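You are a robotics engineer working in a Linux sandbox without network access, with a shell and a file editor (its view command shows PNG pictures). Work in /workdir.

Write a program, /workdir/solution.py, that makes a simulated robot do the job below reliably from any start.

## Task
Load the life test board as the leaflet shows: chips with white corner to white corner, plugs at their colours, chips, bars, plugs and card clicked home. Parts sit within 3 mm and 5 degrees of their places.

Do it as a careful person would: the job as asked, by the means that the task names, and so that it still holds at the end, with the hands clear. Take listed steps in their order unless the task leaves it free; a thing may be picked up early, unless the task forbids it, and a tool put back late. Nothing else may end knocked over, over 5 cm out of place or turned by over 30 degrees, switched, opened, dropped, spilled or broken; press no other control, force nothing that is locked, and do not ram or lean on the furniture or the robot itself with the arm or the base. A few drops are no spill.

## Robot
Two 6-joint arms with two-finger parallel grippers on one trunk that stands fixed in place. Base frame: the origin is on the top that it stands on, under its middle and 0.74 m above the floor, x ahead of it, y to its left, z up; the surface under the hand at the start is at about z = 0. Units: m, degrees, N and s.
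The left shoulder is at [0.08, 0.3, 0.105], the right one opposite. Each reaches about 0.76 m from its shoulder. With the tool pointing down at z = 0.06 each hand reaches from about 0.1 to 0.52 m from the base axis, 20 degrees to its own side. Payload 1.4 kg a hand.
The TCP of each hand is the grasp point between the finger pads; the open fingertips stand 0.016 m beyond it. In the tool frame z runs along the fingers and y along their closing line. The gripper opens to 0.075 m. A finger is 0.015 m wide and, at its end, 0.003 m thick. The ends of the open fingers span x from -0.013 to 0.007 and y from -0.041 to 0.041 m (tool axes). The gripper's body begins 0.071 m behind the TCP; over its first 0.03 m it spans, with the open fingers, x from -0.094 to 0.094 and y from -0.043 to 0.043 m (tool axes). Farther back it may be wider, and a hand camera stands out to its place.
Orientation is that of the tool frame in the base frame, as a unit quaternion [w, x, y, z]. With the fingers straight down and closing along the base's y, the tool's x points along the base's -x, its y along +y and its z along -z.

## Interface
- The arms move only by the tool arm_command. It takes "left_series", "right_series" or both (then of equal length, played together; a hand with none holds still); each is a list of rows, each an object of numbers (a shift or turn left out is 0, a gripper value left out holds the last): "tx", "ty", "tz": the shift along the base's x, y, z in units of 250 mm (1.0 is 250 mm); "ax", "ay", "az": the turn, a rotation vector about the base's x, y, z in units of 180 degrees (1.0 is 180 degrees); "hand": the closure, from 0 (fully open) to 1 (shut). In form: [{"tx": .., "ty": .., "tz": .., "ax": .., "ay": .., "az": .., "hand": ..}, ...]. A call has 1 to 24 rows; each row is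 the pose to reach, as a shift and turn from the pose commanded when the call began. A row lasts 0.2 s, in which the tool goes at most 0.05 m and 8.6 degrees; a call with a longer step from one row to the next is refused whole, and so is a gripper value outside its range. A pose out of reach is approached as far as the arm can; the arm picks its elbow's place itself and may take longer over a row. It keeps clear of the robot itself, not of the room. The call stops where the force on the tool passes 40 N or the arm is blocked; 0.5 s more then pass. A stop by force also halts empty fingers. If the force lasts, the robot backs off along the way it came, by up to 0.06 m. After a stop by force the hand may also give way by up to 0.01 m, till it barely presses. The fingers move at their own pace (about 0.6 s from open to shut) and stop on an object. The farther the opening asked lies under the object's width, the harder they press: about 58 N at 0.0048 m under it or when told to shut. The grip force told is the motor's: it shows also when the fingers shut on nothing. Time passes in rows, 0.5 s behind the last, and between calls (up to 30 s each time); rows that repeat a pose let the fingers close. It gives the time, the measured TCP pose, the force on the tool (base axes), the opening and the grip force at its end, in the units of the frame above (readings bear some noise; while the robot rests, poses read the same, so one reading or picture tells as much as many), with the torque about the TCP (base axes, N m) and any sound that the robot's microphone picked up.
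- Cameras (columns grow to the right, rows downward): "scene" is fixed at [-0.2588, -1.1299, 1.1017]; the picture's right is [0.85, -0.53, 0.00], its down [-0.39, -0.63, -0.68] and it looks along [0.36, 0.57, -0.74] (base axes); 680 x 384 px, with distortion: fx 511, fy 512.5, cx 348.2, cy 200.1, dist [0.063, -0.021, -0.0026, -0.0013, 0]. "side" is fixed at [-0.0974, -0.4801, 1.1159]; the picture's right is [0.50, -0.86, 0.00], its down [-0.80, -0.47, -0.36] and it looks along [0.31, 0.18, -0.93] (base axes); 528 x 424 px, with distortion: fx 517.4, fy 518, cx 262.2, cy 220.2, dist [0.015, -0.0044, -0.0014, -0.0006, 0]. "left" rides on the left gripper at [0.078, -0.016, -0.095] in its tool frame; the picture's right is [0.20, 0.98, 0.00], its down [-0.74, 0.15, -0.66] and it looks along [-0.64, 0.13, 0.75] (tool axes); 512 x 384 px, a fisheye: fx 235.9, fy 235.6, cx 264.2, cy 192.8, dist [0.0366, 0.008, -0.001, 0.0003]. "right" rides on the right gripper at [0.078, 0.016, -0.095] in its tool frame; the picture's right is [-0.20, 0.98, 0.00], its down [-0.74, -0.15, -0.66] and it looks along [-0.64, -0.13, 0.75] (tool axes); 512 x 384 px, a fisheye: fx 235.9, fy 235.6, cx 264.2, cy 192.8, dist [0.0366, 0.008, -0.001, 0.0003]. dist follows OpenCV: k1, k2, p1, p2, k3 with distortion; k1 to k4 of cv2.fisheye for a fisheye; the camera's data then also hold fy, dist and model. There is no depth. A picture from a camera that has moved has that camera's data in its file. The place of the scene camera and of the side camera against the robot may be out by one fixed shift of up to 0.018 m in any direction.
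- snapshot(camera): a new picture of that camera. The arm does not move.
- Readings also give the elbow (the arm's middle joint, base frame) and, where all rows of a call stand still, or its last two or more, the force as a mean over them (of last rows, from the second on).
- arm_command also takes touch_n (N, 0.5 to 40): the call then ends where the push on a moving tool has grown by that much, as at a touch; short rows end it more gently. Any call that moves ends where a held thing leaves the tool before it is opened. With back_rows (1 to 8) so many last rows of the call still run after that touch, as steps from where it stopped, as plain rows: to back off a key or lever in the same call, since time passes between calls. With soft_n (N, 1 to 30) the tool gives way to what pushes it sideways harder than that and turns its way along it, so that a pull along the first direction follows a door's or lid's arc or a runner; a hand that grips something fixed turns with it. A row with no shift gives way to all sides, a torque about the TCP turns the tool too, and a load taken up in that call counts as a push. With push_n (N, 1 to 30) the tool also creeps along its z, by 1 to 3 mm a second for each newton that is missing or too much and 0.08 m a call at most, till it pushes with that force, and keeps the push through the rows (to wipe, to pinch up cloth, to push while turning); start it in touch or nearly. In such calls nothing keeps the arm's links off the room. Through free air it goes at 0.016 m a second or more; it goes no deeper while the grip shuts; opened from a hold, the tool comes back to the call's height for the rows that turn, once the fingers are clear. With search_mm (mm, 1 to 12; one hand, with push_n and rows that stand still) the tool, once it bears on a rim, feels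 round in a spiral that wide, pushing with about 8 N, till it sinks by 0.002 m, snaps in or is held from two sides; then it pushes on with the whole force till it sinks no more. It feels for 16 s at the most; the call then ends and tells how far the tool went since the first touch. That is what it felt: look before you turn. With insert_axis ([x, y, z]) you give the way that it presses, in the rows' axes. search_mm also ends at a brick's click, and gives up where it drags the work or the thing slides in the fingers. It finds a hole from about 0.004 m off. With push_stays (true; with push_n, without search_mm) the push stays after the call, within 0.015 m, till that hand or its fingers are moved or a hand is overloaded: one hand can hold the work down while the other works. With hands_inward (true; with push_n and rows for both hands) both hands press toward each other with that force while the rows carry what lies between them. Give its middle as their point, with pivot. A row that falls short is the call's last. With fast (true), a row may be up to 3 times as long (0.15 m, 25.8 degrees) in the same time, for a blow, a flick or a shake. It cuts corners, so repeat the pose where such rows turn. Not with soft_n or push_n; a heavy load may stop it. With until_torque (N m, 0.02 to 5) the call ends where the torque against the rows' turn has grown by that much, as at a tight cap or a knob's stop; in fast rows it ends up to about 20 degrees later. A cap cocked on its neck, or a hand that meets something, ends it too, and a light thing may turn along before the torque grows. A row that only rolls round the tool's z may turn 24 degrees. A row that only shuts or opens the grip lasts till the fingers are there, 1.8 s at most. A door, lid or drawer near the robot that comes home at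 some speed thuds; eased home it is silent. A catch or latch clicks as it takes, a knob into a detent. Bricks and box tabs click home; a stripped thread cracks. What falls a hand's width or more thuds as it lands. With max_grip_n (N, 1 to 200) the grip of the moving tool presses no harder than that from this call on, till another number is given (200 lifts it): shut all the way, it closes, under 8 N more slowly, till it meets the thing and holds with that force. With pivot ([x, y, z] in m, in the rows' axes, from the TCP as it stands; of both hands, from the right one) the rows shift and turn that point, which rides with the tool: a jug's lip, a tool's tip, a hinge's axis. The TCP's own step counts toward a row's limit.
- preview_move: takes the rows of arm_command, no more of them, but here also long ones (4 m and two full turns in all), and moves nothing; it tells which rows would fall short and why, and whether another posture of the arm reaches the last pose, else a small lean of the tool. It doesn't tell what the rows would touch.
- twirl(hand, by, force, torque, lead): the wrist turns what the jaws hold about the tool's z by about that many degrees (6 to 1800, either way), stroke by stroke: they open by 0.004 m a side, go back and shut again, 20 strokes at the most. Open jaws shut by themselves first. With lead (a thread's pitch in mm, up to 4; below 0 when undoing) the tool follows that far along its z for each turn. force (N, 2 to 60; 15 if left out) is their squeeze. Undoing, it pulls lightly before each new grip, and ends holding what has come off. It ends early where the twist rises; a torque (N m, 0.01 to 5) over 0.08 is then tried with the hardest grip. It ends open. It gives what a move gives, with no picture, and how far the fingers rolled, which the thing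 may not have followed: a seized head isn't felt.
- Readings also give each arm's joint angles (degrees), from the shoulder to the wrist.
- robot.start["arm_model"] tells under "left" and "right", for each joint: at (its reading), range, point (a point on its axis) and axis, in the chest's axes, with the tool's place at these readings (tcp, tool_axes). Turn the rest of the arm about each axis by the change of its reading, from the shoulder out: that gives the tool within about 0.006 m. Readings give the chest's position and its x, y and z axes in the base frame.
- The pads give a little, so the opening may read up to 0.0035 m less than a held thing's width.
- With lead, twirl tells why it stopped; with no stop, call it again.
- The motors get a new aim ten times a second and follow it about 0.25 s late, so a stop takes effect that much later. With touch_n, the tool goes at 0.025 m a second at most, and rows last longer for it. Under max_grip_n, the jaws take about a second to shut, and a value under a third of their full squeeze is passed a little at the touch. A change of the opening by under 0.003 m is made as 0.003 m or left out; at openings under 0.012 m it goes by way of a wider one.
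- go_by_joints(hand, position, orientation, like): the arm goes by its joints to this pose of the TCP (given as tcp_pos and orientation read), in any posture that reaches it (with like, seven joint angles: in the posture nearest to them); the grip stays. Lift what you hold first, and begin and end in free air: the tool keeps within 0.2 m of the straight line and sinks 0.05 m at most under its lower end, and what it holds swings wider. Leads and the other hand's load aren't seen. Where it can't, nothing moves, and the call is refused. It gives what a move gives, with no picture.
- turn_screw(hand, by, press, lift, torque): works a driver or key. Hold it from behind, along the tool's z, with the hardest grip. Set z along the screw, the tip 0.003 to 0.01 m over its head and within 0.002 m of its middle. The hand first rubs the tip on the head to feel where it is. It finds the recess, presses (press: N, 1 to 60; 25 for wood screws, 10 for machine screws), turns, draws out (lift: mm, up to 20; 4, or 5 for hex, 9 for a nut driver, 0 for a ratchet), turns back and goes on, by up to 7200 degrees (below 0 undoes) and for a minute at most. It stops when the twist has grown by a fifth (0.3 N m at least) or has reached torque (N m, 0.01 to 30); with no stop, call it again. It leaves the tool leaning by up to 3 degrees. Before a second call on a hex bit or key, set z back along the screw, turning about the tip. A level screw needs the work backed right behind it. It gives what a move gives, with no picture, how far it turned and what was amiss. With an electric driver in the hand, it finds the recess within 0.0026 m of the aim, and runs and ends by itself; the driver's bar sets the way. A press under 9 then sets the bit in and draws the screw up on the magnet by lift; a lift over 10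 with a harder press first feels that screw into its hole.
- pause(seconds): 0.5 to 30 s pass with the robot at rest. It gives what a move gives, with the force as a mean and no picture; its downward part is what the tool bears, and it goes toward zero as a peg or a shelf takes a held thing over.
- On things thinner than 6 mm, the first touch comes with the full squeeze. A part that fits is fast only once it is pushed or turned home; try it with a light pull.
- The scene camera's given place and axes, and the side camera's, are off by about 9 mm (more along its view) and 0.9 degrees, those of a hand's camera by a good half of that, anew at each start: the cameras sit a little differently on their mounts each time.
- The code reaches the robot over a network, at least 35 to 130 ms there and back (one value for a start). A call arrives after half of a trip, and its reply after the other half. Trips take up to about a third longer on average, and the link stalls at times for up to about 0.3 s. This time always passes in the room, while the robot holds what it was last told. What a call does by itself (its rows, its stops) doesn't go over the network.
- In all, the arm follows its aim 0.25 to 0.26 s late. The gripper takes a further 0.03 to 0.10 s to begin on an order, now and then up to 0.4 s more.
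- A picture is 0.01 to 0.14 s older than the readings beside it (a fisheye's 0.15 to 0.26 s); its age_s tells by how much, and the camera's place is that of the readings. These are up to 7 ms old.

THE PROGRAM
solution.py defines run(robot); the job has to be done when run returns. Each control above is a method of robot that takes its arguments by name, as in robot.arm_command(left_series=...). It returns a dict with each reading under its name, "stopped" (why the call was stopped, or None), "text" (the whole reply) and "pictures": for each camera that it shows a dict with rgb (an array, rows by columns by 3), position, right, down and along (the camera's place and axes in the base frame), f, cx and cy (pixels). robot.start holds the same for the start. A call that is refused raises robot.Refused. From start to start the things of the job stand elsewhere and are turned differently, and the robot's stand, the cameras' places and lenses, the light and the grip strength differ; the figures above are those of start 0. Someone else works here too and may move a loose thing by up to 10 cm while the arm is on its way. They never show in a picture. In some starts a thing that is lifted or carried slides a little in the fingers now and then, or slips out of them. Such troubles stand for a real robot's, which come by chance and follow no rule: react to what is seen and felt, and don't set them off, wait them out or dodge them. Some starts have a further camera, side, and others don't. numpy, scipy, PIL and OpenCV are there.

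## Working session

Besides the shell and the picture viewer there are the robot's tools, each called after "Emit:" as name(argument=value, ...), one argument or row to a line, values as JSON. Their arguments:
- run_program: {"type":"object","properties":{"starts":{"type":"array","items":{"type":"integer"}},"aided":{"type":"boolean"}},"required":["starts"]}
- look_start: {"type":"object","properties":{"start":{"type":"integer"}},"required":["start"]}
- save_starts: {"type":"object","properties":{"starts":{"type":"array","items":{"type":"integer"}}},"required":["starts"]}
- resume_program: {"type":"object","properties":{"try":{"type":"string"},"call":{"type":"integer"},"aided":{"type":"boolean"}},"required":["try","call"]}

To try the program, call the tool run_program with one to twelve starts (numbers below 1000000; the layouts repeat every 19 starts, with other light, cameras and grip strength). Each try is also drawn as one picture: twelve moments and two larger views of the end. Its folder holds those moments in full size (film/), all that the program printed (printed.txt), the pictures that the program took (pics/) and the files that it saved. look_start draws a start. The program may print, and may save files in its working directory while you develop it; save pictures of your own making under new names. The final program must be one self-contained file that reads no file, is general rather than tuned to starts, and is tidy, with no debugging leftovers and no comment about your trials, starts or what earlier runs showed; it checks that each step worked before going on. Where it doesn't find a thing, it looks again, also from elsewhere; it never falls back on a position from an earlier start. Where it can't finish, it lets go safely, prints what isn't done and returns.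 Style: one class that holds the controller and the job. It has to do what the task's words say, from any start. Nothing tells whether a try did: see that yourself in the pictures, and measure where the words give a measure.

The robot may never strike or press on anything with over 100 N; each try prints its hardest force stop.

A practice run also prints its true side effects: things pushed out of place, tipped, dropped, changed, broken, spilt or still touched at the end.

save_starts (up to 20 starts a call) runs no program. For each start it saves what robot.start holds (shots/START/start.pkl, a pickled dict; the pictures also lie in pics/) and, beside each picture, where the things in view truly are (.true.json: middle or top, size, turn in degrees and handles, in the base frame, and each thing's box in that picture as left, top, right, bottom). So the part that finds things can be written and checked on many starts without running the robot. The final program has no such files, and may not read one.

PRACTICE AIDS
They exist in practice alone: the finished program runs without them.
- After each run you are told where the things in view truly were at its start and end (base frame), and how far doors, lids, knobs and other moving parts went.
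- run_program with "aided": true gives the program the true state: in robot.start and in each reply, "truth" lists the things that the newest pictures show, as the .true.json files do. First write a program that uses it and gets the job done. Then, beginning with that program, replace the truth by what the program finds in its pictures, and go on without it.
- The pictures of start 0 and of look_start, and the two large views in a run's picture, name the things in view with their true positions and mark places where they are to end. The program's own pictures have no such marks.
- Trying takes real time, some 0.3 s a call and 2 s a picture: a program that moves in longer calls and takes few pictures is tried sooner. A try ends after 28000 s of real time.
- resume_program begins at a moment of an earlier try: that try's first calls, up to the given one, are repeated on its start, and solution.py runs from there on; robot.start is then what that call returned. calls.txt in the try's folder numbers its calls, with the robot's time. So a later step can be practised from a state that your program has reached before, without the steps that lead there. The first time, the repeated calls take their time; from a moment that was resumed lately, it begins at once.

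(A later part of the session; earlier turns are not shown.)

```bash
cd /workdir && sed -n 830,1200p solution.py
```

```text
    motors = angles - joint_errors(arm.terms, angles - joint_errors(arm.terms, angles))
    return motors, np.minimum(np.minimum(motors - JOINT_RANGE[0], JOINT_RANGE[1] - motors).min(-1), stretch)


def hand_pose(position, yaw):
    """A tool pose with the fingers down and, at no yaw, the camera behind them."""
    return pose(position=position) @ turn("z", yaw) @ DOWN


def lookout(arm, swing, radius, roll=0):
    """A posture at a bearing and a distance from an arm's foot that looks down from above all things."""
    point = (shift(*SHOULDERS[arm.side][:2], TRAVEL_HEIGHT) @ turn("z", swing) @ shift(radius))[..., :3, 3]
    return np.clip(motors_for(arm, hand_pose(point, swing - roll))[0], JOINT_RANGE[0] + 4, JOINT_RANGE[1] - 4)


# ---------------------------------------------------------------- what stands in the way

CELL, MAP_CORNER, MAP_SIZE = 2 * MM, np.array([-0.4, -1.0]), (620, 1000)
FREE, UNSEEN, HOLDER, STRAY = 1, 0, -1, -2      # what is known of a cell of the table
HOLDER_TOP = 12 * MM
BARRED = -1                                     # the room at a posture that the robot has refused
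MAST = [disc(0, 0, 104, 0, 60, "dark", 16), disc(0, 0, 72, 0, 100, "dark"),
        *(box(-105 - 10 * step, 0, 260 - 20 * step, 46, 0, 150 + 48 * step, "dark") for step in range(12))]
LEAFLET_STEPS = [box(0, 10 * step, 436, 208 - 20 * step, 0, 28 * (step + 1), "paper") for step in range(10)]
HAND_BULK = np.float32(skin([box(-42, 0, 110, 88, -110, -66, "dark"), box(-87, 0, 20, 88, -66, -56, "dark"),
                             disc(-44, 0, 80, -270, -110, "dark"), box(40, 0, 64, 50, -110, -80, "dark"),
                             box(83, 0, 24, 56, -125, -101, "dark")], 24))
FOREARM_BULK = np.float32([[x, 0, 10] for x in range(40, 250, 40)]) * MM
HAND_CAMERA = np.array([78, 0, -95]) * MM
WRIST_BULK = np.float32([[-60, 0, -30], [0, 0, -30], [45, 0, -106], [75, 0, -106], [105, 0, -106]]) * MM


@lru_cache(maxsize=None)
def finger_skin(opening, spacing=5):
    """Points on both fingers, with their hollow backs filled in."""
    sections = [(16, (-5.2, 0), (0, 3)), (-60, (-90, -50), (3.4, 26.8))]
    backs = [loft(*([(x, sign * (opening / 2 + y), z) for x in xs for y in ys] for z, xs, ys in sections), "dark")
             for sign in (1, -1)]
    return np.float32(skin(finger_solids(1, opening) + finger_solids(-1, opening) + backs, spacing))


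def cells(points):
    index = ((points[..., :2] - np.float32(MAP_CORNER)) / CELL).astype(np.int32)
    return np.clip(index[..., 0], 0, MAP_SIZE[0] - 1), np.clip(index[..., 1], 0, MAP_SIZE[1] - 1)


@lru_cache(maxsize=None)
def cell_points():
    x, y = np.meshgrid(*(MAP_CORNER[k] + CELL * (np.arange(MAP_SIZE[k]) + 0.5) for k in (0, 1)), indexing="ij")
    return np.float32(np.stack([x, y, 0 * x], -1))


def paint_cells(grid, points, value):
    """Fills the cells under the hull of points."""
    cv2.fillConvexPoly(grid, cv2.convexHull(np.c_[cells(points)[::-1]]), float(value))
    return grid


def height_maps(ground, lumps):
    """The height of things over each cell, widened by 2, 6, 14, 30 and 50 mm. Each lump is the corners of a solid."""
    heights = np.float32(ground < UNSEEN) * np.float32(HOLDER_TOP)
    for corners in sorted(lumps, key=lambda corners: corners[:, 2].max()):
        paint_cells(heights, corners, corners[:, 2].max())
    widened = []
    for step in range(25):
        brush = cv2.getStructuringElement(cv2.MORPH_CROSS if step % 2 else cv2.MORPH_RECT, (3, 3))
        heights = cv2.dilate(heights, brush)
        widened.append(heights)
    return Record(tight=widened[0], near=widened[2], wide=widened[6], far=widened[14], remote=widened[24])


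def clearance(tools, points, heights):
    """For each pose of a stack, how high the lowest of the points stays over the things under it."""
    least = np.zeros(len(tools))
    for first in range(0, len(tools), 2000):
        moved = apply(np.float32(tools[first:first + 2000]), points)
        least[first:first + 2000] = (moved[..., 2] - heights[cells(moved)]).min(-1)
    return least


def arm_lumps(arm, motors):
    """An idle arm as columns."""
    elbow, wrist, tool = links(arm.side, motors)
    shoulder = SHOULDERS[arm.side] + apply(turn("z", motors[0]), (0.02, 0, 0))
    joints = [*np.linspace(shoulder, elbow[:3, 3], 5), wrist[:3, 3], apply(wrist, WRIST_BULK[-1]) + (0, 0, 0.03)]
    posts = [disc(0, 0, min(60 + 10 * step, 90), 0, 45, "dark").corners + joint for step, joint in enumerate(joints)]
    return [*map(np.vstack, zip(posts, posts[1:])), apply(tool, np.r_[HAND_BULK, finger_skin(75)])]


def beyond(*excesses):
    """The distances of points from a solid, given how far they lie beyond its bounds along each axis."""
    return np.sqrt(sum(excess.clip(0) ** 2 for excess in excesses))


def self_room(arm, motors, fingers):
    """How far the hand stays from where the robot doesn't let it go: its upper arm, the arms' feet and the mast."""
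    hand, slack = np.r_[HAND_BULK, fingers], np.float32([6] * len(HAND_BULK) + [0] * len(fingers))[:, None]
    elbow, _, tool = links(arm.side, motors)
    room, bent, back = np.ones(len(motors)), motors[:, 2] > 95, tool[:, 0, 3] < 0.28
    upper_arm = elbow[bent] @ turn("y", 90 - motors[bent, 2]) @ shift(-0.0085, 0, -UPPER_ARM)
    x, y, z = apply(np.float32(inverse(upper_arm) @ tool[bent]), hand).T / MM
    room[bent] = (beyond(x, abs(y), -z) - 53 + slack).min(0) * MM
    x, y, z = apply(np.float32(tool[back]), hand).T / MM
    mast, ahead, aside = np.hypot(x, y), abs(x - 60), abs(abs(y) - 300)
    cores = [beyond(mast - 33, z - 72), beyond(ahead - 27, aside - 94, z - 58),
             mast - 8, beyond(np.hypot(ahead, aside) - 12, z - 140)]
    room[back] = np.minimum(room[back], (np.min(cores, axis=0) - 12 + slack).min(0) * MM)
    for barred in arm.barred:
        room[np.linalg.norm((motors - barred) * JOINT_LEVERS, axis=1) < 4] = BARRED
    return room


def crowding(room):
    """The price of coming close to the robot's own body."""
    return 15 * np.exp(-room.clip(-0.01) / (5 * MM))


def bearing_down(arm, tool, point, force):
    """The motors' aim that presses down through a point without letting the soft joints tilt the tool, and its price.

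    The push slants a little where that keeps the aim off the robot's own body.
    """
    motors, (x, y) = motors_for(arm, tool)[0], combinations(*[np.linspace(-0.2, 0.2, 5)] * 2)
    torques = force * np.c_[x, y, 0 * x - 1] @ jacobian(arm.side, motors, shift(*apply(inverse(tool), point)))[:3] / DEG
    aims = motors + torques / JOINT_STIFFNESS
    prices = crowding(self_room(arm, aims, finger_skin(26, 12)) - 8 * MM) + 25 * np.hypot(x, y)
    return aims[prices.argmin()], prices.min()


def body_room(arm, motors, tools, hand_map, wrist_map):
    """How far the hand's body, the wrist and the forearm stay over all things."""
    elbows, wrists, _ = footing(arm) @ np.array(links(arm.side, motors))
    return np.min([clearance(tools, HAND_BULK, hand_map), clearance(wrists, WRIST_BULK, wrist_map),
                   clearance(elbows, FOREARM_BULK, wrist_map)], axis=0)


def work_costs(arm, tools, openings, maps, strict=1.0, laying=False, lift=0.035):
    """What it costs to come down from a `lift` to poses of the tool and work there; infinite where the arm can't.

    Dear are a tilted hand, joints near their limits, little room, and a camera so low that it sees the work edge on.
    `laying` a part on the table needs no good view, but more room.
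    """
    openings, costs = np.broadcast_to(openings, tools.shape[:-2]), np.full(tools.shape[:-2], np.inf)
    able = tools[..., 2, 2] < -0.45 - 0.1 * strict
    able &= np.linalg.norm(tools[..., :3, 3] - SHOULDERS[arm.side], axis=-1) < 0.74
    (motors, lifted), spares = motors_for(arm, shift(z=np.array([[0], [lift]])) @ tools[able])
    spare = np.minimum(spares[0], spares[1] + 1)
    kept = spare > 0.5 + 1.5 * strict
    able[able] = kept
    tools, openings, motors, lifted, spare = tools[able], openings[able], motors[kept], lifted[kept], spare[kept]
    room, own = body_room(arm, motors, tools, maps.wide, maps.far), np.ones(len(tools))
    clear = room > MM
    clear[~clear] = body_room(arm, motors[~clear], tools[~clear], maps.near, maps.wide) > MM * strict
    for opening in np.unique(openings):
        chosen, fingers = (openings == opening) & clear, finger_skin(round(opening), 12)
        points, heights = (fingers, maps.wide) if laying else (finger_skin(round(opening)), maps.tight)
        clear[chosen] = clearance(tools[chosen], points, heights) > MM * strict
        chosen &= clear
        own[chosen] = np.minimum(self_room(arm, motors[chosen], fingers), self_room(arm, lifted[chosen], fingers))
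    clear &= own > (6 * strict - 9) * MM
    tilt = np.arccos(-tools[:, 2, 2].clip(-1, 1)) / DEG
    price = (tilt / 30) ** 2 + (tilt / 50) ** 8 + 4 / spare + (motors[:, 5] / 150) ** 2
    price += 8 * MM / np.maximum(room, MM) + crowding(own)
    price += (0 if laying else 3) * np.clip(1 - tools[:, 2, :3] @ HAND_CAMERA / 0.05, 0, 1)
    price[clear] += (3 if laying else 0.7) * (body_room(arm, motors[clear], tools[clear], maps.far, maps.remote) < 0)
    costs[able] = np.where(clear, price, np.inf)
    return costs


def way_cost(arm, start, end, reach, maps):
    """The price of passing near things on a straight move of the joints. `reach` are the fingers' and load's points.

    An arm that starts too close to something may move away from it.
    """
    motors = np.linspace(start, end, int(np.abs(end - start).max() / 1.5) + 2)
    tools, own = true_tool(arm, motors), self_room(arm, motors, reach)
    close = np.minimum(body_room(arm, motors, tools, maps.tight, maps.wide), own) < -2 * MM
    if clearance(tools, reach, maps.tight).min() < -2 * MM or close[close.argmin():].any():
        return np.inf
    room = np.min([clearance(tools, reach, maps.wide), body_room(arm, motors, tools, maps.wide, maps.far), own], axis=0)
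    far = np.minimum(clearance(tools, reach, maps.far), body_room(arm, motors, tools, maps.far, maps.remote))
    return (100 * close + 0.5 * np.clip(20 - room / MM, 0, 40) + 0.05 * np.clip(15 - far / MM, 0, 40)).sum()


def route(arm, start, goal, reach, maps):
    """The postures to pass on the cheapest way to a goal, or None. Straight up from either end is always allowed."""
    ends, lifts = true_tool(arm, np.array([start, goal])), shift(z=np.array([0.02, 0.04, 0.07, 0.1]))[:, None]
    level = hand_pose(ends[:, :3, 3], np.arctan2(-ends[:, 0, 1], ends[:, 1, 1]) / DEG)
    halfway = np.array([between(end, flat, 0.5) for end, flat in zip(ends, level)])
    ring = lookout(arm, *combinations(np.arange(-140, 141, 20), (0.12, 0.2, 0.3), (start[5], goal[5], 0)))
    tools = np.concatenate([ends, *lifts @ ends, *lifts @ halfway, *lifts @ level, true_tool(arm, ring)])
    nodes, spare = motors_for(arm, tools)
    nodes[:2], usable = (start, goal), clearance(tools, np.r_[reach, HAND_BULK], maps.wide) > 0
    usable[:10] = True
    usable[2:] &= spare[2:] > 1
    costs = np.linalg.norm((nodes[:, None] - nodes) * JOINT_LEVERS, axis=-1) + 5
    costs[~usable] = costs[:, ~usable] = np.inf
    checked = np.zeros(costs.shape, bool)
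    while True:
        before, path = dijkstra(costs.T, indices=1, return_predecessors=True)[1], [0]
        while path[-1] > 1 or len(path) == 1:
            path.append(before[path[-1]])
        if path[-1] < 0:
            return None
        unchecked = [(i, j) for i, j in zip(path, path[1:]) if not checked[i, j]]
        if not unchecked:
            return nodes[path[1:]]
        for i, j in unchecked:
            price = way_cost(arm, nodes[i], nodes[j], reach, maps)
            costs[i, j] += min(price, 100) if abs(i - j) == 2 and i + j < 18 else price
            checked[i, j] = True


PICK_GAP, RELEASE_GAP = 18, 8       # millimetres by which the fingers stand wider than the part


def press_poses():
    """Poses of the tool that set the lowest corner of the shut fingertips on the origin."""
    yaw, pitch, roll = combinations(np.arange(0, 360, 15), np.arange(-42, 43, 7), np.arange(-24, 25, 8))
    corner = shift((1 + 5 * np.sign(pitch)) * MM, 2 * np.sign(roll) * MM, 0.016)
    return turn("z", yaw) @ turn("y", 180 - pitch) @ turn("x", roll) @ inverse(corner)


def pick_poses(kind, place):
    """Poses, openings and prices to take a part with: square on, or askew or leaning so that the fingers turn it."""
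    ways = [(0, 0, PICK_GAP)] + [(skew, 0, 10) for skew in range(-45, 46, 15)]
    skews, leans, gaps = np.array(ways + [(0, -11, 12), (0, 11, 12)] * is_plug(kind)).T[..., None]
    tools = place @ kind.grips
    tips = tools @ shift(MM, 0, 0.016)
    pivots = pose(position=tips[:, :3, 3])
    openings = (kind.widths + 15 * np.abs(np.sin(skews * DEG))) / np.cos(skews * DEG) + gaps
    prices = kind.prices + (PICK_GAP - gaps) / 8 + np.abs(skews) * kind.widths ** 2 / 1000
    prices += np.abs(leans) * (0.1 + kind.prices / 3) + np.where(openings > 75, np.inf, 0)
    turns = pivots @ turn("z", skews) @ inverse(pivots) @ tips @ turn("x", leans) @ inverse(tips)
    return shift(z=0.23 * MM * np.abs(leans)) @ turns @ tools, openings.clip(0, 75).round(), prices


# ---------------------------------------------------------------- the controller and the job

REGRIP_PRICE = 4
AWKWARD = 15                                                # the price of a pick that may well fail
SHOVE = 0.045                                               # how far a part is shoved that no good grip reaches
STUDY_TURNS = ((25, 50), (0, 30), (-25, -50), (0, -30))     # of the last two joints


class Trouble(Exception):
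    """A step did not work as it should."""


class BoardLoader:
    def __init__(self, robot):
        self.robot, self.reading = robot, robot.start
        self.arms = [Record(side=side, terms=USUAL_TERMS.copy(), mount=None, aim=None, bias=np.zeros(6), held=None,
                            parking=None, friction=JOINT_FRICTION, barred=[])
                     for side in SHOULDERS]
        for arm in self.arms:
            arm.first = self.motors(arm)
        self.board = self.leaflet = self.last_arm = self.work = None
        self.sightings, self.parts, self.labels = [], [], np.zeros((3, 3))
        self.setbacks, self.fallen, self.lost_at = 0, set(), None
        self.chance = np.random.default_rng(0)
        self.ground, self.work_area = np.zeros(MAP_SIZE, np.int8), list(SHOULDERS.values())

    # ------------------------------------------------------------ readings and commands

    def read_tool(self, arm):
        w, x, y, z = self.reading[arm.side + "_orientation"]
        return pose(Rotation.from_quat([x, y, z, w]).as_matrix(), self.reading[arm.side + "_tcp_pos"])

    def motors(self, arm):
        """The joint readings, sharpened by the finer reading of the tool's position."""
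        tool = self.read_tool(arm)
        angles = np.delete(self.reading[arm.side + "_joint angles"], 2)
        if arm.side == "left":
            angles = angles * (-1, 1, 1, 1, -1, -1) + (0, 0, 0, 0, 180, 0)
        angles = (2 * angles + angles_for(arm.side, tool)[0]) / 3
        slope = jacobian(arm.side, angles)[:3]
        gap = tool[:3, 3] - tool_at(arm.side, angles)[:3, 3]
        return angles + slope.T @ np.linalg.solve(slope @ slope.T + np.eye(3) * (3 * MM) ** 2, gap)

    def tool(self, arm):
        return true_tool(arm, self.motors(arm))

    def opening(self, arm):
        return self.reading[arm.side + "_width"] / MM

    @staticmethod
    def series(arm, aims, opening):
        """The rows that take the motors' aim through the given joint angles."""
        start, tools = tool_at(arm.side, arm.aim), tool_at(arm.side, np.array(aims))
        moves = np.c_[(tools[:, :3, 3] - start[:3, 3]) / 0.25,
                      Rotation.from_matrix(tools[:, :3, :3] @ start[:3, :3].T).as_rotvec() / np.pi]
        grip = {} if opening is None else {"hand": float(np.clip(1 - opening / 75, 0, 1))}
        rows = [dict(zip(("tx", "ty", "tz", "ax", "ay", "az"), move), **grip) for move in moves.tolist()]
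        return {arm.side + "_series": rows}

    def send(self, arm, aims, opening=None, stride=0.035, retreat=True):
        """Runs the motors' aim through the given joint angles, at most `stride` in a row.

        Where the robot holds the arm off its body, the arm can `retreat` a little along its way.
        """
        steps = [arm.aim]
        for before, after in zip([arm.aim, *aims], aims):
            fine = tool_at(arm.side, np.linspace(before, after, 9))
            lengths, turns = apart(fine[:-1], fine[1:])
            count = int(8 * max(lengths.max() / stride, turns.max() / 7.5)) + 1
            steps += list(np.linspace(before, after, count + 1)[1:])
        for first in range(1, len(steps), 24):
            batch = steps[first:first + 24]
            try:
                self.reading, arm.aim = self.robot.arm_command(**self.series(arm, batch, opening)), batch[-1]
            except self.robot.Refused as refusal:
                raise Trouble("the move was refused") from refusal
            sounds = re.findall("snap|click|pop", self.reading.get("heard", ""))
            if sounds and self.work:
                self.work.fast = sounds[-1] != "pop"
            short = re.search(r"out of reach\D*(\d+)(.*body; short by ([\d.]+))?", self.reading["text"])
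            if short and short[2] and retreat:
                way = np.array(steps[first + int(short[1]) - 1::-1][:4])
                length = apart(*tool_at(arm.side, way[:2]))[0]
                arm.aim = way[0] + (way[1] - way[0]) * min(1, float(short[3]) / max(length, MM))
                arm.barred.append(way[0] - arm.bias)
                self.send(arm, way[1:], retreat=False)
            if short or self.reading["stopped"]:
                self.reset_aim(arm)
                raise Trouble("a pose is out of reach" if short else "the move was stopped")

    def reset_aim(self, arm):
        """Makes the commanded pose known, where the arm stands."""
        arm.aim = self.motors(arm) + arm.bias
        tool = tool_at(arm.side, arm.aim)
        x, y, z, w = Rotation.from_matrix(tool[:3, :3]).as_quat().tolist()
        with suppress(self.robot.Refused):
            self.reading = self.robot.go_by_joints(hand=arm.side, position=tool[:3, 3].tolist(),
                                                   orientation=[w, x, y, z])

    def set_fingers(self, arm, opening):
        self.send(arm, [arm.aim], opening)

    # ------------------------------------------------------------ moving

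    def glide(self, arm, goal, step=0.008, free=True):
        """Goes straight to a tool pose, allowing for the joints' friction and sag. In `free` air it learns both."""
        here, before = self.tool(arm), self.motors(arm)
        distance, angle = apart(here, goal)
        count = int(max(distance / step, angle / 3)) + 1
        motors = motors_for(arm, between(here, goal, np.arange(1, count + 1) / count))[0]
        ways = np.clip((motors - before) / 0.12, -1, 1)
        self.send(arm, motors + arm.bias + (arm.friction + LOAD_FRICTION * abs(shoulder_load(before))) * ways)
        if free:
            miss = np.clip(motors[-1] - self.motors(arm), -0.6, 0.6)
            arm.bias = arm.bias + 0.25 * miss
            arm.friction = np.clip(arm.friction + 0.06 * miss * ways[-1], 0.05, 0.9)

    def lower(self, arm, goal, *heights):
        """Comes down over a pose in stages, of which each one makes up for the miss of the last."""
        for height in heights:
            self.glide(arm, shift(z=height * MM) @ goal)

    def settle(self, arm, goal):
        """Goes down past a pose till the hand is held up, and takes the weight off again."""
        for depth in (3, 6, 9, 12):
            aim = shift(z=-depth * MM) @ goal
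            self.glide(arm, aim, 0.003, free=False)
            if (self.tool(arm) - aim)[2, 3] > 3.5 * MM:
                break
        self.glide(arm, self.tool(arm), free=False)

    @staticmethod
    def over(arm, tool, height, opening):
        """A pose raised by a height, or by as much of it as the arm allows."""
```

```bash
cd /workdir && sed -n 1200,1540p solution.py
```

```text
        """A pose raised by a height, or by as much of it as the arm allows."""
        tools = shift(z=height * np.array([1, 0.8, 0.6, 0.4, 0.2])) @ tool
        motors, spare = motors_for(arm, tools)
        return tools[np.argmax((spare > 0.5) & (self_room(arm, motors, finger_skin(round(opening))) > 0))]

    def rise(self, arm, height=0.035):
        self.glide(arm, self.over(arm, self.tool(arm), height, self.opening(arm)), free=False)

    def travel(self, arm, goal):
        """Goes round whatever stands in the way to a posture."""
        reach = finger_skin(round(self.opening(arm)))
        if arm.held:
            reach = np.r_[reach, apply(inverse(arm.held.grip), arm.held.kind.skin)]
        path = route(arm, self.motors(arm), goal, reach, self.maps(arm, arm.held, parked=False))
        if path is None:
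            raise Trouble("no clear way")
        self.send(arm, path + arm.bias)

    def park(self, arm):
        if np.abs(self.motors(arm) - arm.parking).max() > 5:
            self.travel(arm, arm.parking)

    def go_to(self, arm, tool, height, opening=None):
        """Parks the other arm and travels to a height over a tool pose, with the fingers no wider than need be."""
        self.park(self.arms[arm is self.arms[0]])
        opening = self.opening(arm) if opening is None else opening
        if opening < self.opening(arm) - 3:
            self.set_fingers(arm, opening)
        self.travel(arm, motors_for(arm, self.over(arm, tool, height, opening))[0])
        if opening > self.opening(arm) + 1 and not arm.held:
            self.set_fingers(arm, opening)

    def push(self, arm, tool, point, force):
        self.send(arm, [bearing_down(arm, tool, point, force)[0] + arm.bias], stride=0.004)

    # ------------------------------------------------------------ seeing

    def find_mount(self, arm, picture):
        """Finds where a hand's camera sits from the fingers in its picture."""
        given = inverse(self.read_tool(arm)) @ camera_place(picture)
        fingers = fit(make_view(picture, camera_place(picture)), hand_shape(round(self.opening(arm))), inverse(given),
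                      spread(5, 0.5), reaches=(20, 15, 10, 8, 6, 4, 3, 3, 2, 2, 1.5))
        arm.mount = inverse(fingers.place) if fingers.matched > 0.5 else given

    def view_of(self, picture, arm=None):
        """A picture made ready, with the fingers masked."""
        view = make_view(picture, self.tool(arm) @ arm.mount if arm else camera_place(picture))
        view.arm, view.motors = arm, arm and self.motors(arm)
        view.blockers = [(hand_shape(round(self.opening(arm))), inverse(arm.mount))] if arm else []
        view.open = view.usable * ~outline_mask(view, view.blockers, 2)
        return view

    @staticmethod
    def load_in(view):
        """The part in the fingers, as a scene in the camera's frame."""
        part = view.arm and view.arm.held
        return [(part.kind.shape, inverse(part.grip @ view.arm.mount))] if part else []

    def look(self, arm):
        self.reading = self.robot.pause(seconds=0.5)
        return self.view_of(self.robot.snapshot(camera=arm.side)["pictures"][arm.side], arm)

    def loaded(self, board):
        """The parts that sit on the board, as a scene."""
        return [(part.kind.shape, board @ part.seat) for part in self.parts if part.seat is not None]

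    def sight_board(self, view, rough=False):
        """Fits the board in a hand's picture and keeps that for the calibration. Gives its pose as seen, or None."""
        place = find_large([view], "board", places_round(self.board, 0.04, 8))[0] if rough else self.board
        place, reaches = inverse(view.place) @ place, (10, 8, 6, 4, 3, 2, 2, 1.5)
        found = fit(view, BOARD, place, spread(10, 2), self.loaded(place) + self.load_in(view), reaches)
        if found.count < 60 or found.matched < 0.55:
            return None
        doubt = 4 * np.linalg.inv(found.information + np.diag(spread(100, 30) ** -2)) + np.diag(spread(0.8, 0.2) ** 2)
        self.sightings.append(Record(arm=view.arm, motors=view.motors, place=view.arm.mount @ found.place,
                                     weight=np.linalg.cholesky(np.linalg.inv(doubt)).T))
        x, y = combinations(np.linspace(-10, 10, 5), (-2, 0, 2))
        label = np.c_[x, y + LABEL_Y, 0 * x + PCB] * MM
        pixels = project(view, apply(found.place @ shift(np.array(STATIONS) * MM), label))
        if not self.loaded(place) + self.load_in(view):
            self.labels += [sample(open_share(view, [kind.paint]), pixels).mean(1) for kind in PLUGS]
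        return view.place @ found.place

    def calibrate(self, views=()):
        """Fits the board's place and the arms' errors to the sightings of the board, and corrects views by them."""
        start, groups = self.board, []
        for arm in self.arms:
            own = [s for s in self.sightings if s.arm is arm]
            own = own[:10] + own[10:][-30:]
            groups.append([np.array([getattr(s, key) for s in own]) for key in ("motors", "place", "weight")])

        def misfits(values):
            self.board, errors = start @ shift(*values[:2] * MM) @ turn("z", values[2]), [values[:3] / 30]
            for arm, terms, (motors, places, weights) in zip(self.arms, values[3:].reshape(2, -1), groups):
                arm.terms = terms
                at_first = (true_tool(arm, arm.first) - tool_at(arm.side, arm.first))[:3, 3]
                errors += [(terms - USUAL_TERMS) / TERM_SPREADS, at_first / (3 * MM)]
                if len(motors):
                    gaps = to_twist(inverse(true_tool(arm, motors) @ places) @ self.board)
                    errors.append((weights @ gaps[..., None]).ravel())
            return np.concatenate(errors)

        guess = np.concatenate([np.zeros(3)] + [arm.terms for arm in self.arms])
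        misfits(least_squares(misfits, guess, loss="soft_l1", f_scale=2, max_nfev=25).x)
        for part in self.parts:
            if part.seat is not None:
                part.place = self.board @ part.seat
        for view in views:
            if view.arm:
                view.place = true_tool(view.arm, view.motors) @ view.arm.mount

    def things_in(self, view, kind=None):
        """The board, the leaflet and the parts, but for the loose ones of a kind, as a scene in the camera's frame."""
        things = [(BOARD, self.board), (LEAFLET, self.leaflet)]
        things += [(part.kind.shape, part.place) for part in self.others(kind)]
        return [(body, inverse(view.place) @ place) for body, place in things if place is not None] + self.load_in(view)

    def loose(self, kind):
        return [part for part in self.parts if part.kind is kind and part.seat is None]

    def others(self, kind):
        return [part for part in self.parts if part.kind is not kind or part.seat is not None]

    def leads(self, view, kind):
        """Patches that may be loose parts of a kind, each with a rank and the ways that a part may rest there.

        Once one has fallen, it may lie on top of other things, or with its telltale paint down.
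        """
        known, lit = self.things_in(view, kind), view.bright | (kind.paint != "white")
        rests = kind.rests + kind.falls * (kind.name in self.fallen)
        leads = [(0, blob, rests) for blob in blobs(view, kind, [kind.paint], lit) if is_bare(blob, known)]
        if kind.name in self.fallen and view.arm:
            paints = {solid.paint for solid in kind.shape.solids} - {"hidden", "any", "dark"}
            leads += [(1, blob, kind.falls) for blob in blobs(view, kind, paints, ~outline_mask(view, known, 3))]
            alike = outline_mask(view, known, 3, (kind.paint, "any", "paper"))
            for blob in blobs(view, kind, [kind.paint], lit & ~alike):
                leads.append((2, blob, slants(kind, 0 if is_bare(blob, known) else PCB * MM)))
        return [(rank + blob.distance, blob, rests) for rank, blob, rests in leads if not rank or blob.distance < 0.36]

    def take_stock(self, views, kind):
        """Looks for the loose parts of a kind, at the likeliest and nearest patches first."""
        parts = [part for part in self.loose(kind) if not any(in_plain_sight(view, part) for view in views)]
        wanted, leads = len(self.free_seats(kind)), [lead for view in views for lead in self.leads(view, kind)]
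        for _, blob, rests in sorted(leads, key=lambda lead: lead[0]):
            sure = [(kind.shape, inverse(blob.view.place) @ part.place) for part in parts if part.score > SURE]
            found = len(sure) < wanted and is_bare(blob, sure) and find_part(kind, blob, rests)
            if found and found.score > DOUBTFUL:
                score = found.score - max(0, blob.distance - 0.3) / 3
                parts.append(Record(kind=kind, place=found.place, score=score, seat=None, failures=0))
        kept = []
        for part in sorted(parts, key=lambda part: -part.score):
            if all(np.hypot(*(apply(other.place, kind.skin) - middle_of(part)).T[:2]).min() > 0.012 for other in kept):
                kept.append(part)
        self.parts = self.others(kind) + kept[:wanted]

    def map_ground(self, view, strays=False):
        """Marks the cells that a hand's picture shows as bare table, as a dark holder or, for now, as a stray part."""
        low, high = np.sort(np.array(cells(view.place[:3, 3] + np.array([[-0.42], [0.42]]))).T, axis=0)
        window = np.s_[low[0]:high[0], low[1]:high[1]]
        points = cell_points()[window] + np.float32([0, 0, 9 * MM]) * np.float32([0, 1])[:, None, None, None]
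        steep = unit(points - np.float32(view.place[:3, 3]))[..., 2] < -0.55
        pixels = project(view, apply(np.float32(inverse(view.place)), points))
        unknown = ~outline_mask(view, self.things_in(view), 3)
        self.ground[self.ground == STRAY] = UNSEEN
        for mark, paints in ((STRAY, {kind.paint for kind in KINDS if strays}), (HOLDER, ["dark"])):
            taken = (steep & (sample(open_share(view, paints) * unknown, pixels) > 0.5)).all(0)
            self.ground[window][cv2.morphologyEx(np.uint8(taken), cv2.MORPH_OPEN, np.ones((5, 5))) > 0] = mark
        self.ground[window][(steep & (sample(open_share(view, ["table"]), pixels) > 0.6)).any(0)] = FREE

    def fixed_views(self):
        names = [name for name in self.robot.start["pictures"] if name not in SHOULDERS]
        return [self.view_of(self.robot.snapshot(camera=name)["pictures"][name]) for name in names]

    def find_leaflet(self, views):
        places = table_places()
        facing = unit(apply(inverse(places), self.board[:3, 3]))[:, 1] < -0.6
        place, score = find_large(views, "leaflet", places[facing])
        self.leaflet = place if score > 0.1 else self.leaflet

    def first_look(self):
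        """Finds the board and the leaflet roughly, and draws both hands back to where they can swing freely."""
        pictures = dict(self.robot.start["pictures"])
        for arm in self.arms:
            self.find_mount(arm, pictures[arm.side])
        views = [self.view_of(pictures.pop(arm.side), arm) for arm in self.arms]
        views += [self.view_of(picture) for picture in pictures.values()]
        self.board = find_large(views, "board", table_places())[0]
        self.find_leaflet(views)
        for arm in self.arms:
            self.reset_aim(arm)
            arm.parking = lookout(arm, arm.aim[0], 0.19)
            self.send(arm, [arm.parking])

    def first_clear(self, arm, postures):
        """The first of some postures that keeps well clear of all things, or None."""
        far, tools = self.maps(arm, parked=False).far, true_tool(arm, postures)
        room = np.minimum(body_room(arm, postures, tools, far, far), clearance(tools, finger_skin(75), far))
        return next(iter(postures[room > 0]), None)

    def tour(self, arm, stops):
        """Pictures from a row of stops, of which each is a choice of postures."""
        views = []
        self.set_fingers(arm, 75)
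        for postures in stops:
            motors = self.first_clear(arm, postures)
            if motors is not None:
                with suppress(Trouble):
                    self.travel(arm, motors)
                    views.append(self.look(arm))
        return views

    def sweep(self, arm, radius, spot):
        """Pictures of a spot, or else of the board, from several angles; then all round an arm's foot."""
        x, y, _ = (self.board[:3, 3] if spot is None else spot) - SHOULDERS[arm.side]
        reach = min(np.hypot(x, y) - 0.1, 0.35) if spot is None else min(np.hypot(x, y) + 0.03, 0.48)
        radii = max(reach, 0.19) - np.array([0, 0.05, 0.1])
        stops = [lookout(arm, np.arctan2(y, x) / DEG, radii) + (0, 0, 0, 0, lean, roll) for lean, roll in STUDY_TURNS]
        swings = np.arange(-100, 130, 32) * np.sign(SHOULDERS[arm.side][1])
        views = self.tour(arm, stops + [lookout(arm, swing, np.linspace(radius, 0.16, 3)) for swing in swings])
        parking = self.first_clear(arm, lookout(arm, self.motors(arm)[0], np.array([0.35, 0.31, 0.26])))
        arm.parking = self.motors(arm) if parking is None else parking
        return views

    def survey(self, radius=0.19, spot=None):
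        """Looks all round, calibrates the arms by the board, lists the loose parts and finds where to park."""
        views = [view for arm in self.arms for view in self.sweep(arm, radius, spot)]
        known = list(self.sightings)
        if not known:
            self.board = find_large(views, "board", table_places())[0]
        for rough in (True, False):
            self.sightings = list(known)
            for view in views:
                self.sight_board(view, rough)
            self.calibrate(views)
        distant = self.fixed_views()
        self.find_leaflet(views + distant)
        for kind in sorted(KINDS, key=lambda kind: -np.ptp(kind.skin, axis=0).prod()):
            self.take_stock(views + distant, kind)
        for view in views:
            self.map_ground(view)
        self.work_area += list(apply(self.board, BOARD.corners))
        self.work_area += [middle_of(part) for part in self.parts if part.score > 0.5]

    # ------------------------------------------------------------ planning

    def lumps(self, moving=None):
        """The solids of everything on the table but the arms and a part that is about to be moved."""
        groups = [(MAST, np.eye(4)), (BOARD.solids, self.board), (LEAFLET_STEPS, self.leaflet)]
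        groups += [(part.kind.shape.solids, part.place) for part in self.parts if part is not moving]
        return [apply(place, solid.corners) for solids, place in groups if place is not None for solid in solids]

    def maps(self, arm, moving=None, parked=True):
        """What stands in an arm's way, with the other arm parked or where it is."""
        other = self.arms[arm is self.arms[0]]
        idle = arm_lumps(other, other.parking if parked else self.motors(other))
        return height_maps(self.ground, self.lumps(moving) + idle)

    def free_places(self, part, rests, count):
        """Poses for a part at some spots on bare table, well inside the area that the job's things stand on."""
        heights, area = height_maps(self.ground, self.lumps(part)).tight, apply(inverse(self.board), self.work_area)
        corners = apply(self.board, np.transpose(combinations(*zip(area.min(0), area.max(0)))))
        bare = paint_cells(np.zeros(MAP_SIZE, np.uint8), corners, 1) & (self.ground == FREE) & (heights == 0)
        room = cv2.distanceTransform(bare, cv2.DIST_L2, 5) * CELL
        x, y = combinations(np.arange(0.05, 0.55, 0.035), np.arange(-0.7, 0.7, 0.035))
        spots = np.c_[x, y][room[cells(np.c_[x, y])] > part.kind.radius + 0.022]
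        spots = spots[np.argsort(np.linalg.norm(spots - self.board[:2, 3], axis=1))[:count]]
        yaws = turn("z", np.arange(0, 360, 30))
        return (shift(*spots.T)[:, None, None] @ yaws[:, None] @ np.reshape(rests, (-1, 4, 4))).reshape(-1, 4, 4)

    def free_seats(self, kind):
        taken = [part.seat[:3, 3] for part in self.parts if part.kind is kind and part.seat is not None]
        seats = kind.seats
        if is_plug(kind):
            seats = [seats[linear_sum_assignment(-self.labels)[1][[plug.name for plug in PLUGS].index(kind.name)]]]
        return [seat for seat in seats if all(np.linalg.norm(seat[:3, 3] - other) > 0.01 for other in taken)]

    def prices(self, maps, tools, openings, **terms):
        """For each arm, the costs of tool poses. After setbacks they are shaken, so that other ways get tried."""
        costs = np.array([work_costs(arm, tools, openings, its_maps, 0.3 if arm.held else 1, **terms)
                          for arm, its_maps in zip(self.arms, maps)])
        return costs + self.setbacks * self.chance.random(costs.shape)

    def table_prices(self, maps, places, tools, widths):
        """As `prices`, for each grip on a part at each of many places on the table."""
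        return np.concatenate([self.prices(maps, some[:, None] @ tools, widths + PICK_GAP, laying=True)
                               for some in np.split(places, range(100, len(places), 100))], 1)

    def ends(self, part, maps, tools, widths):
        """Where a part's way may end, and each grip's price there: in a seat or, if it fell, tipped upright."""
        kind = part.kind
        if len(kind.leans) and not is_upright(part):
            rests = self.free_places(part, np.eye(4), 40)
            ends = [Record(place=rest @ lean, rest=rest, seat=None) for rest in rests for lean in kind.leans]
            return ends, self.table_prices(maps, (rests[:, None] @ kind.leans).reshape(-1, 4, 4), tools, widths)
        seats = (np.array(self.free_seats(kind))[:, None] @ kind.twins).reshape(-1, 4, 4)
        goals = self.board @ shift(z=kind.entry) @ seats[:, None] @ tools
        prices = self.prices(maps, goals, widths + RELEASE_GAP, lift=max(0.035, kind.mouth + 0.018))
        return [Record(place=self.board @ seat, seat=seat) for seat in seats], 2 * prices

    def plan_shove(self, part):
        """The arm, the first pose of its shut fingers and the stroke that shove a part towards open table, or None."""
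        middle, points, tips = middle_of(part), apply(part.place, part.kind.skin), press_poses()
        beside, without = ([self.maps(arm, moving) for arm in self.arms] for moving in (None, part))
        choices = [(np.inf, None)]
        for heading in turn("z", np.arange(0, 360, 20))[:, :3, 0]:
            way = pose(position=np.outer((0.015, 0.03, SHOVE), heading)) @ part.place
            if clearance(way, (part.kind.skin + part.kind.shape.middle) / 2, without[0].tight).min() > -3 * MM:
                behind = ((middle - points) @ heading).max() + 0.01
                starts, stroke = shift(*middle - behind * heading) @ tips, shift(*(0.01 + SHOVE) * heading)
                costs = self.prices(beside, starts, 4) + self.prices(without, stroke @ starts, 4)
                costs += self.prices(without, between(np.eye(4), stroke, 0.5) @ starts, 4)
                costs += sum(10 * (clearance(way, part.kind.skin, heights)[-1] < -3 * MM)
                             for heights in (without[0].wide, without[0].far, without[0].remote))
                picks, openings, extras = pick_poses(part.kind, way[-1])
                costs += (self.prices(without, picks, openings) + extras).min(initial=2 * AWKWARD)
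                side, index = np.unravel_index(costs.argmin(), costs.shape)
                choices.append((costs.min(), Record(arm=self.arms[side], start=starts[index], stroke=stroke)))
        return min(choices, key=lambda choice: choice[0])[1]

    def plan(self, part):
        """The next move of a loose or held part, or None: the arm, the grip, and a seat or a place on the table."""
        kind, maps = part.kind, [self.maps(arm, part) for arm in self.arms]
        tools, widths, held = kind.grips, kind.widths, [arm.held is part for arm in self.arms]
        if any(held):
            tools, widths = np.r_[tools, [part.grip]], np.r_[widths, part.width]
            picks = np.full((2, 1, len(tools)), np.inf)
            picks[held, 0, -1] = 0
        else:
            starts, openings, extras = pick_poses(kind, part.place)
            variants = self.prices(maps, starts, openings) + extras
            picks = variants.min(1, keepdims=True)
        goals, final = self.ends(part, maps, tools, widths)
        final[..., -1] += 50 * (any(held) and part.failures > 1)
        onward = final
        if (picks + final).min(initial=np.inf) > REGRIP_PRICE:
            spots = self.free_places(part, stopovers(part), 70)
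            goals += [Record(place=spot, rest=spot, seat=None) for spot in spots]
            holds = self.table_prices(maps, spots, tools, widths)
            detours = REGRIP_PRICE + 2 * np.linalg.norm(spots[:, :3, 3] - (part.place + self.board)[:3, 3] / 2, axis=1)
            for _ in range(4):
                ways = (holds + onward.min(1, keepdims=True, initial=np.inf))[..., :len(kind.grips)] + kind.prices
```

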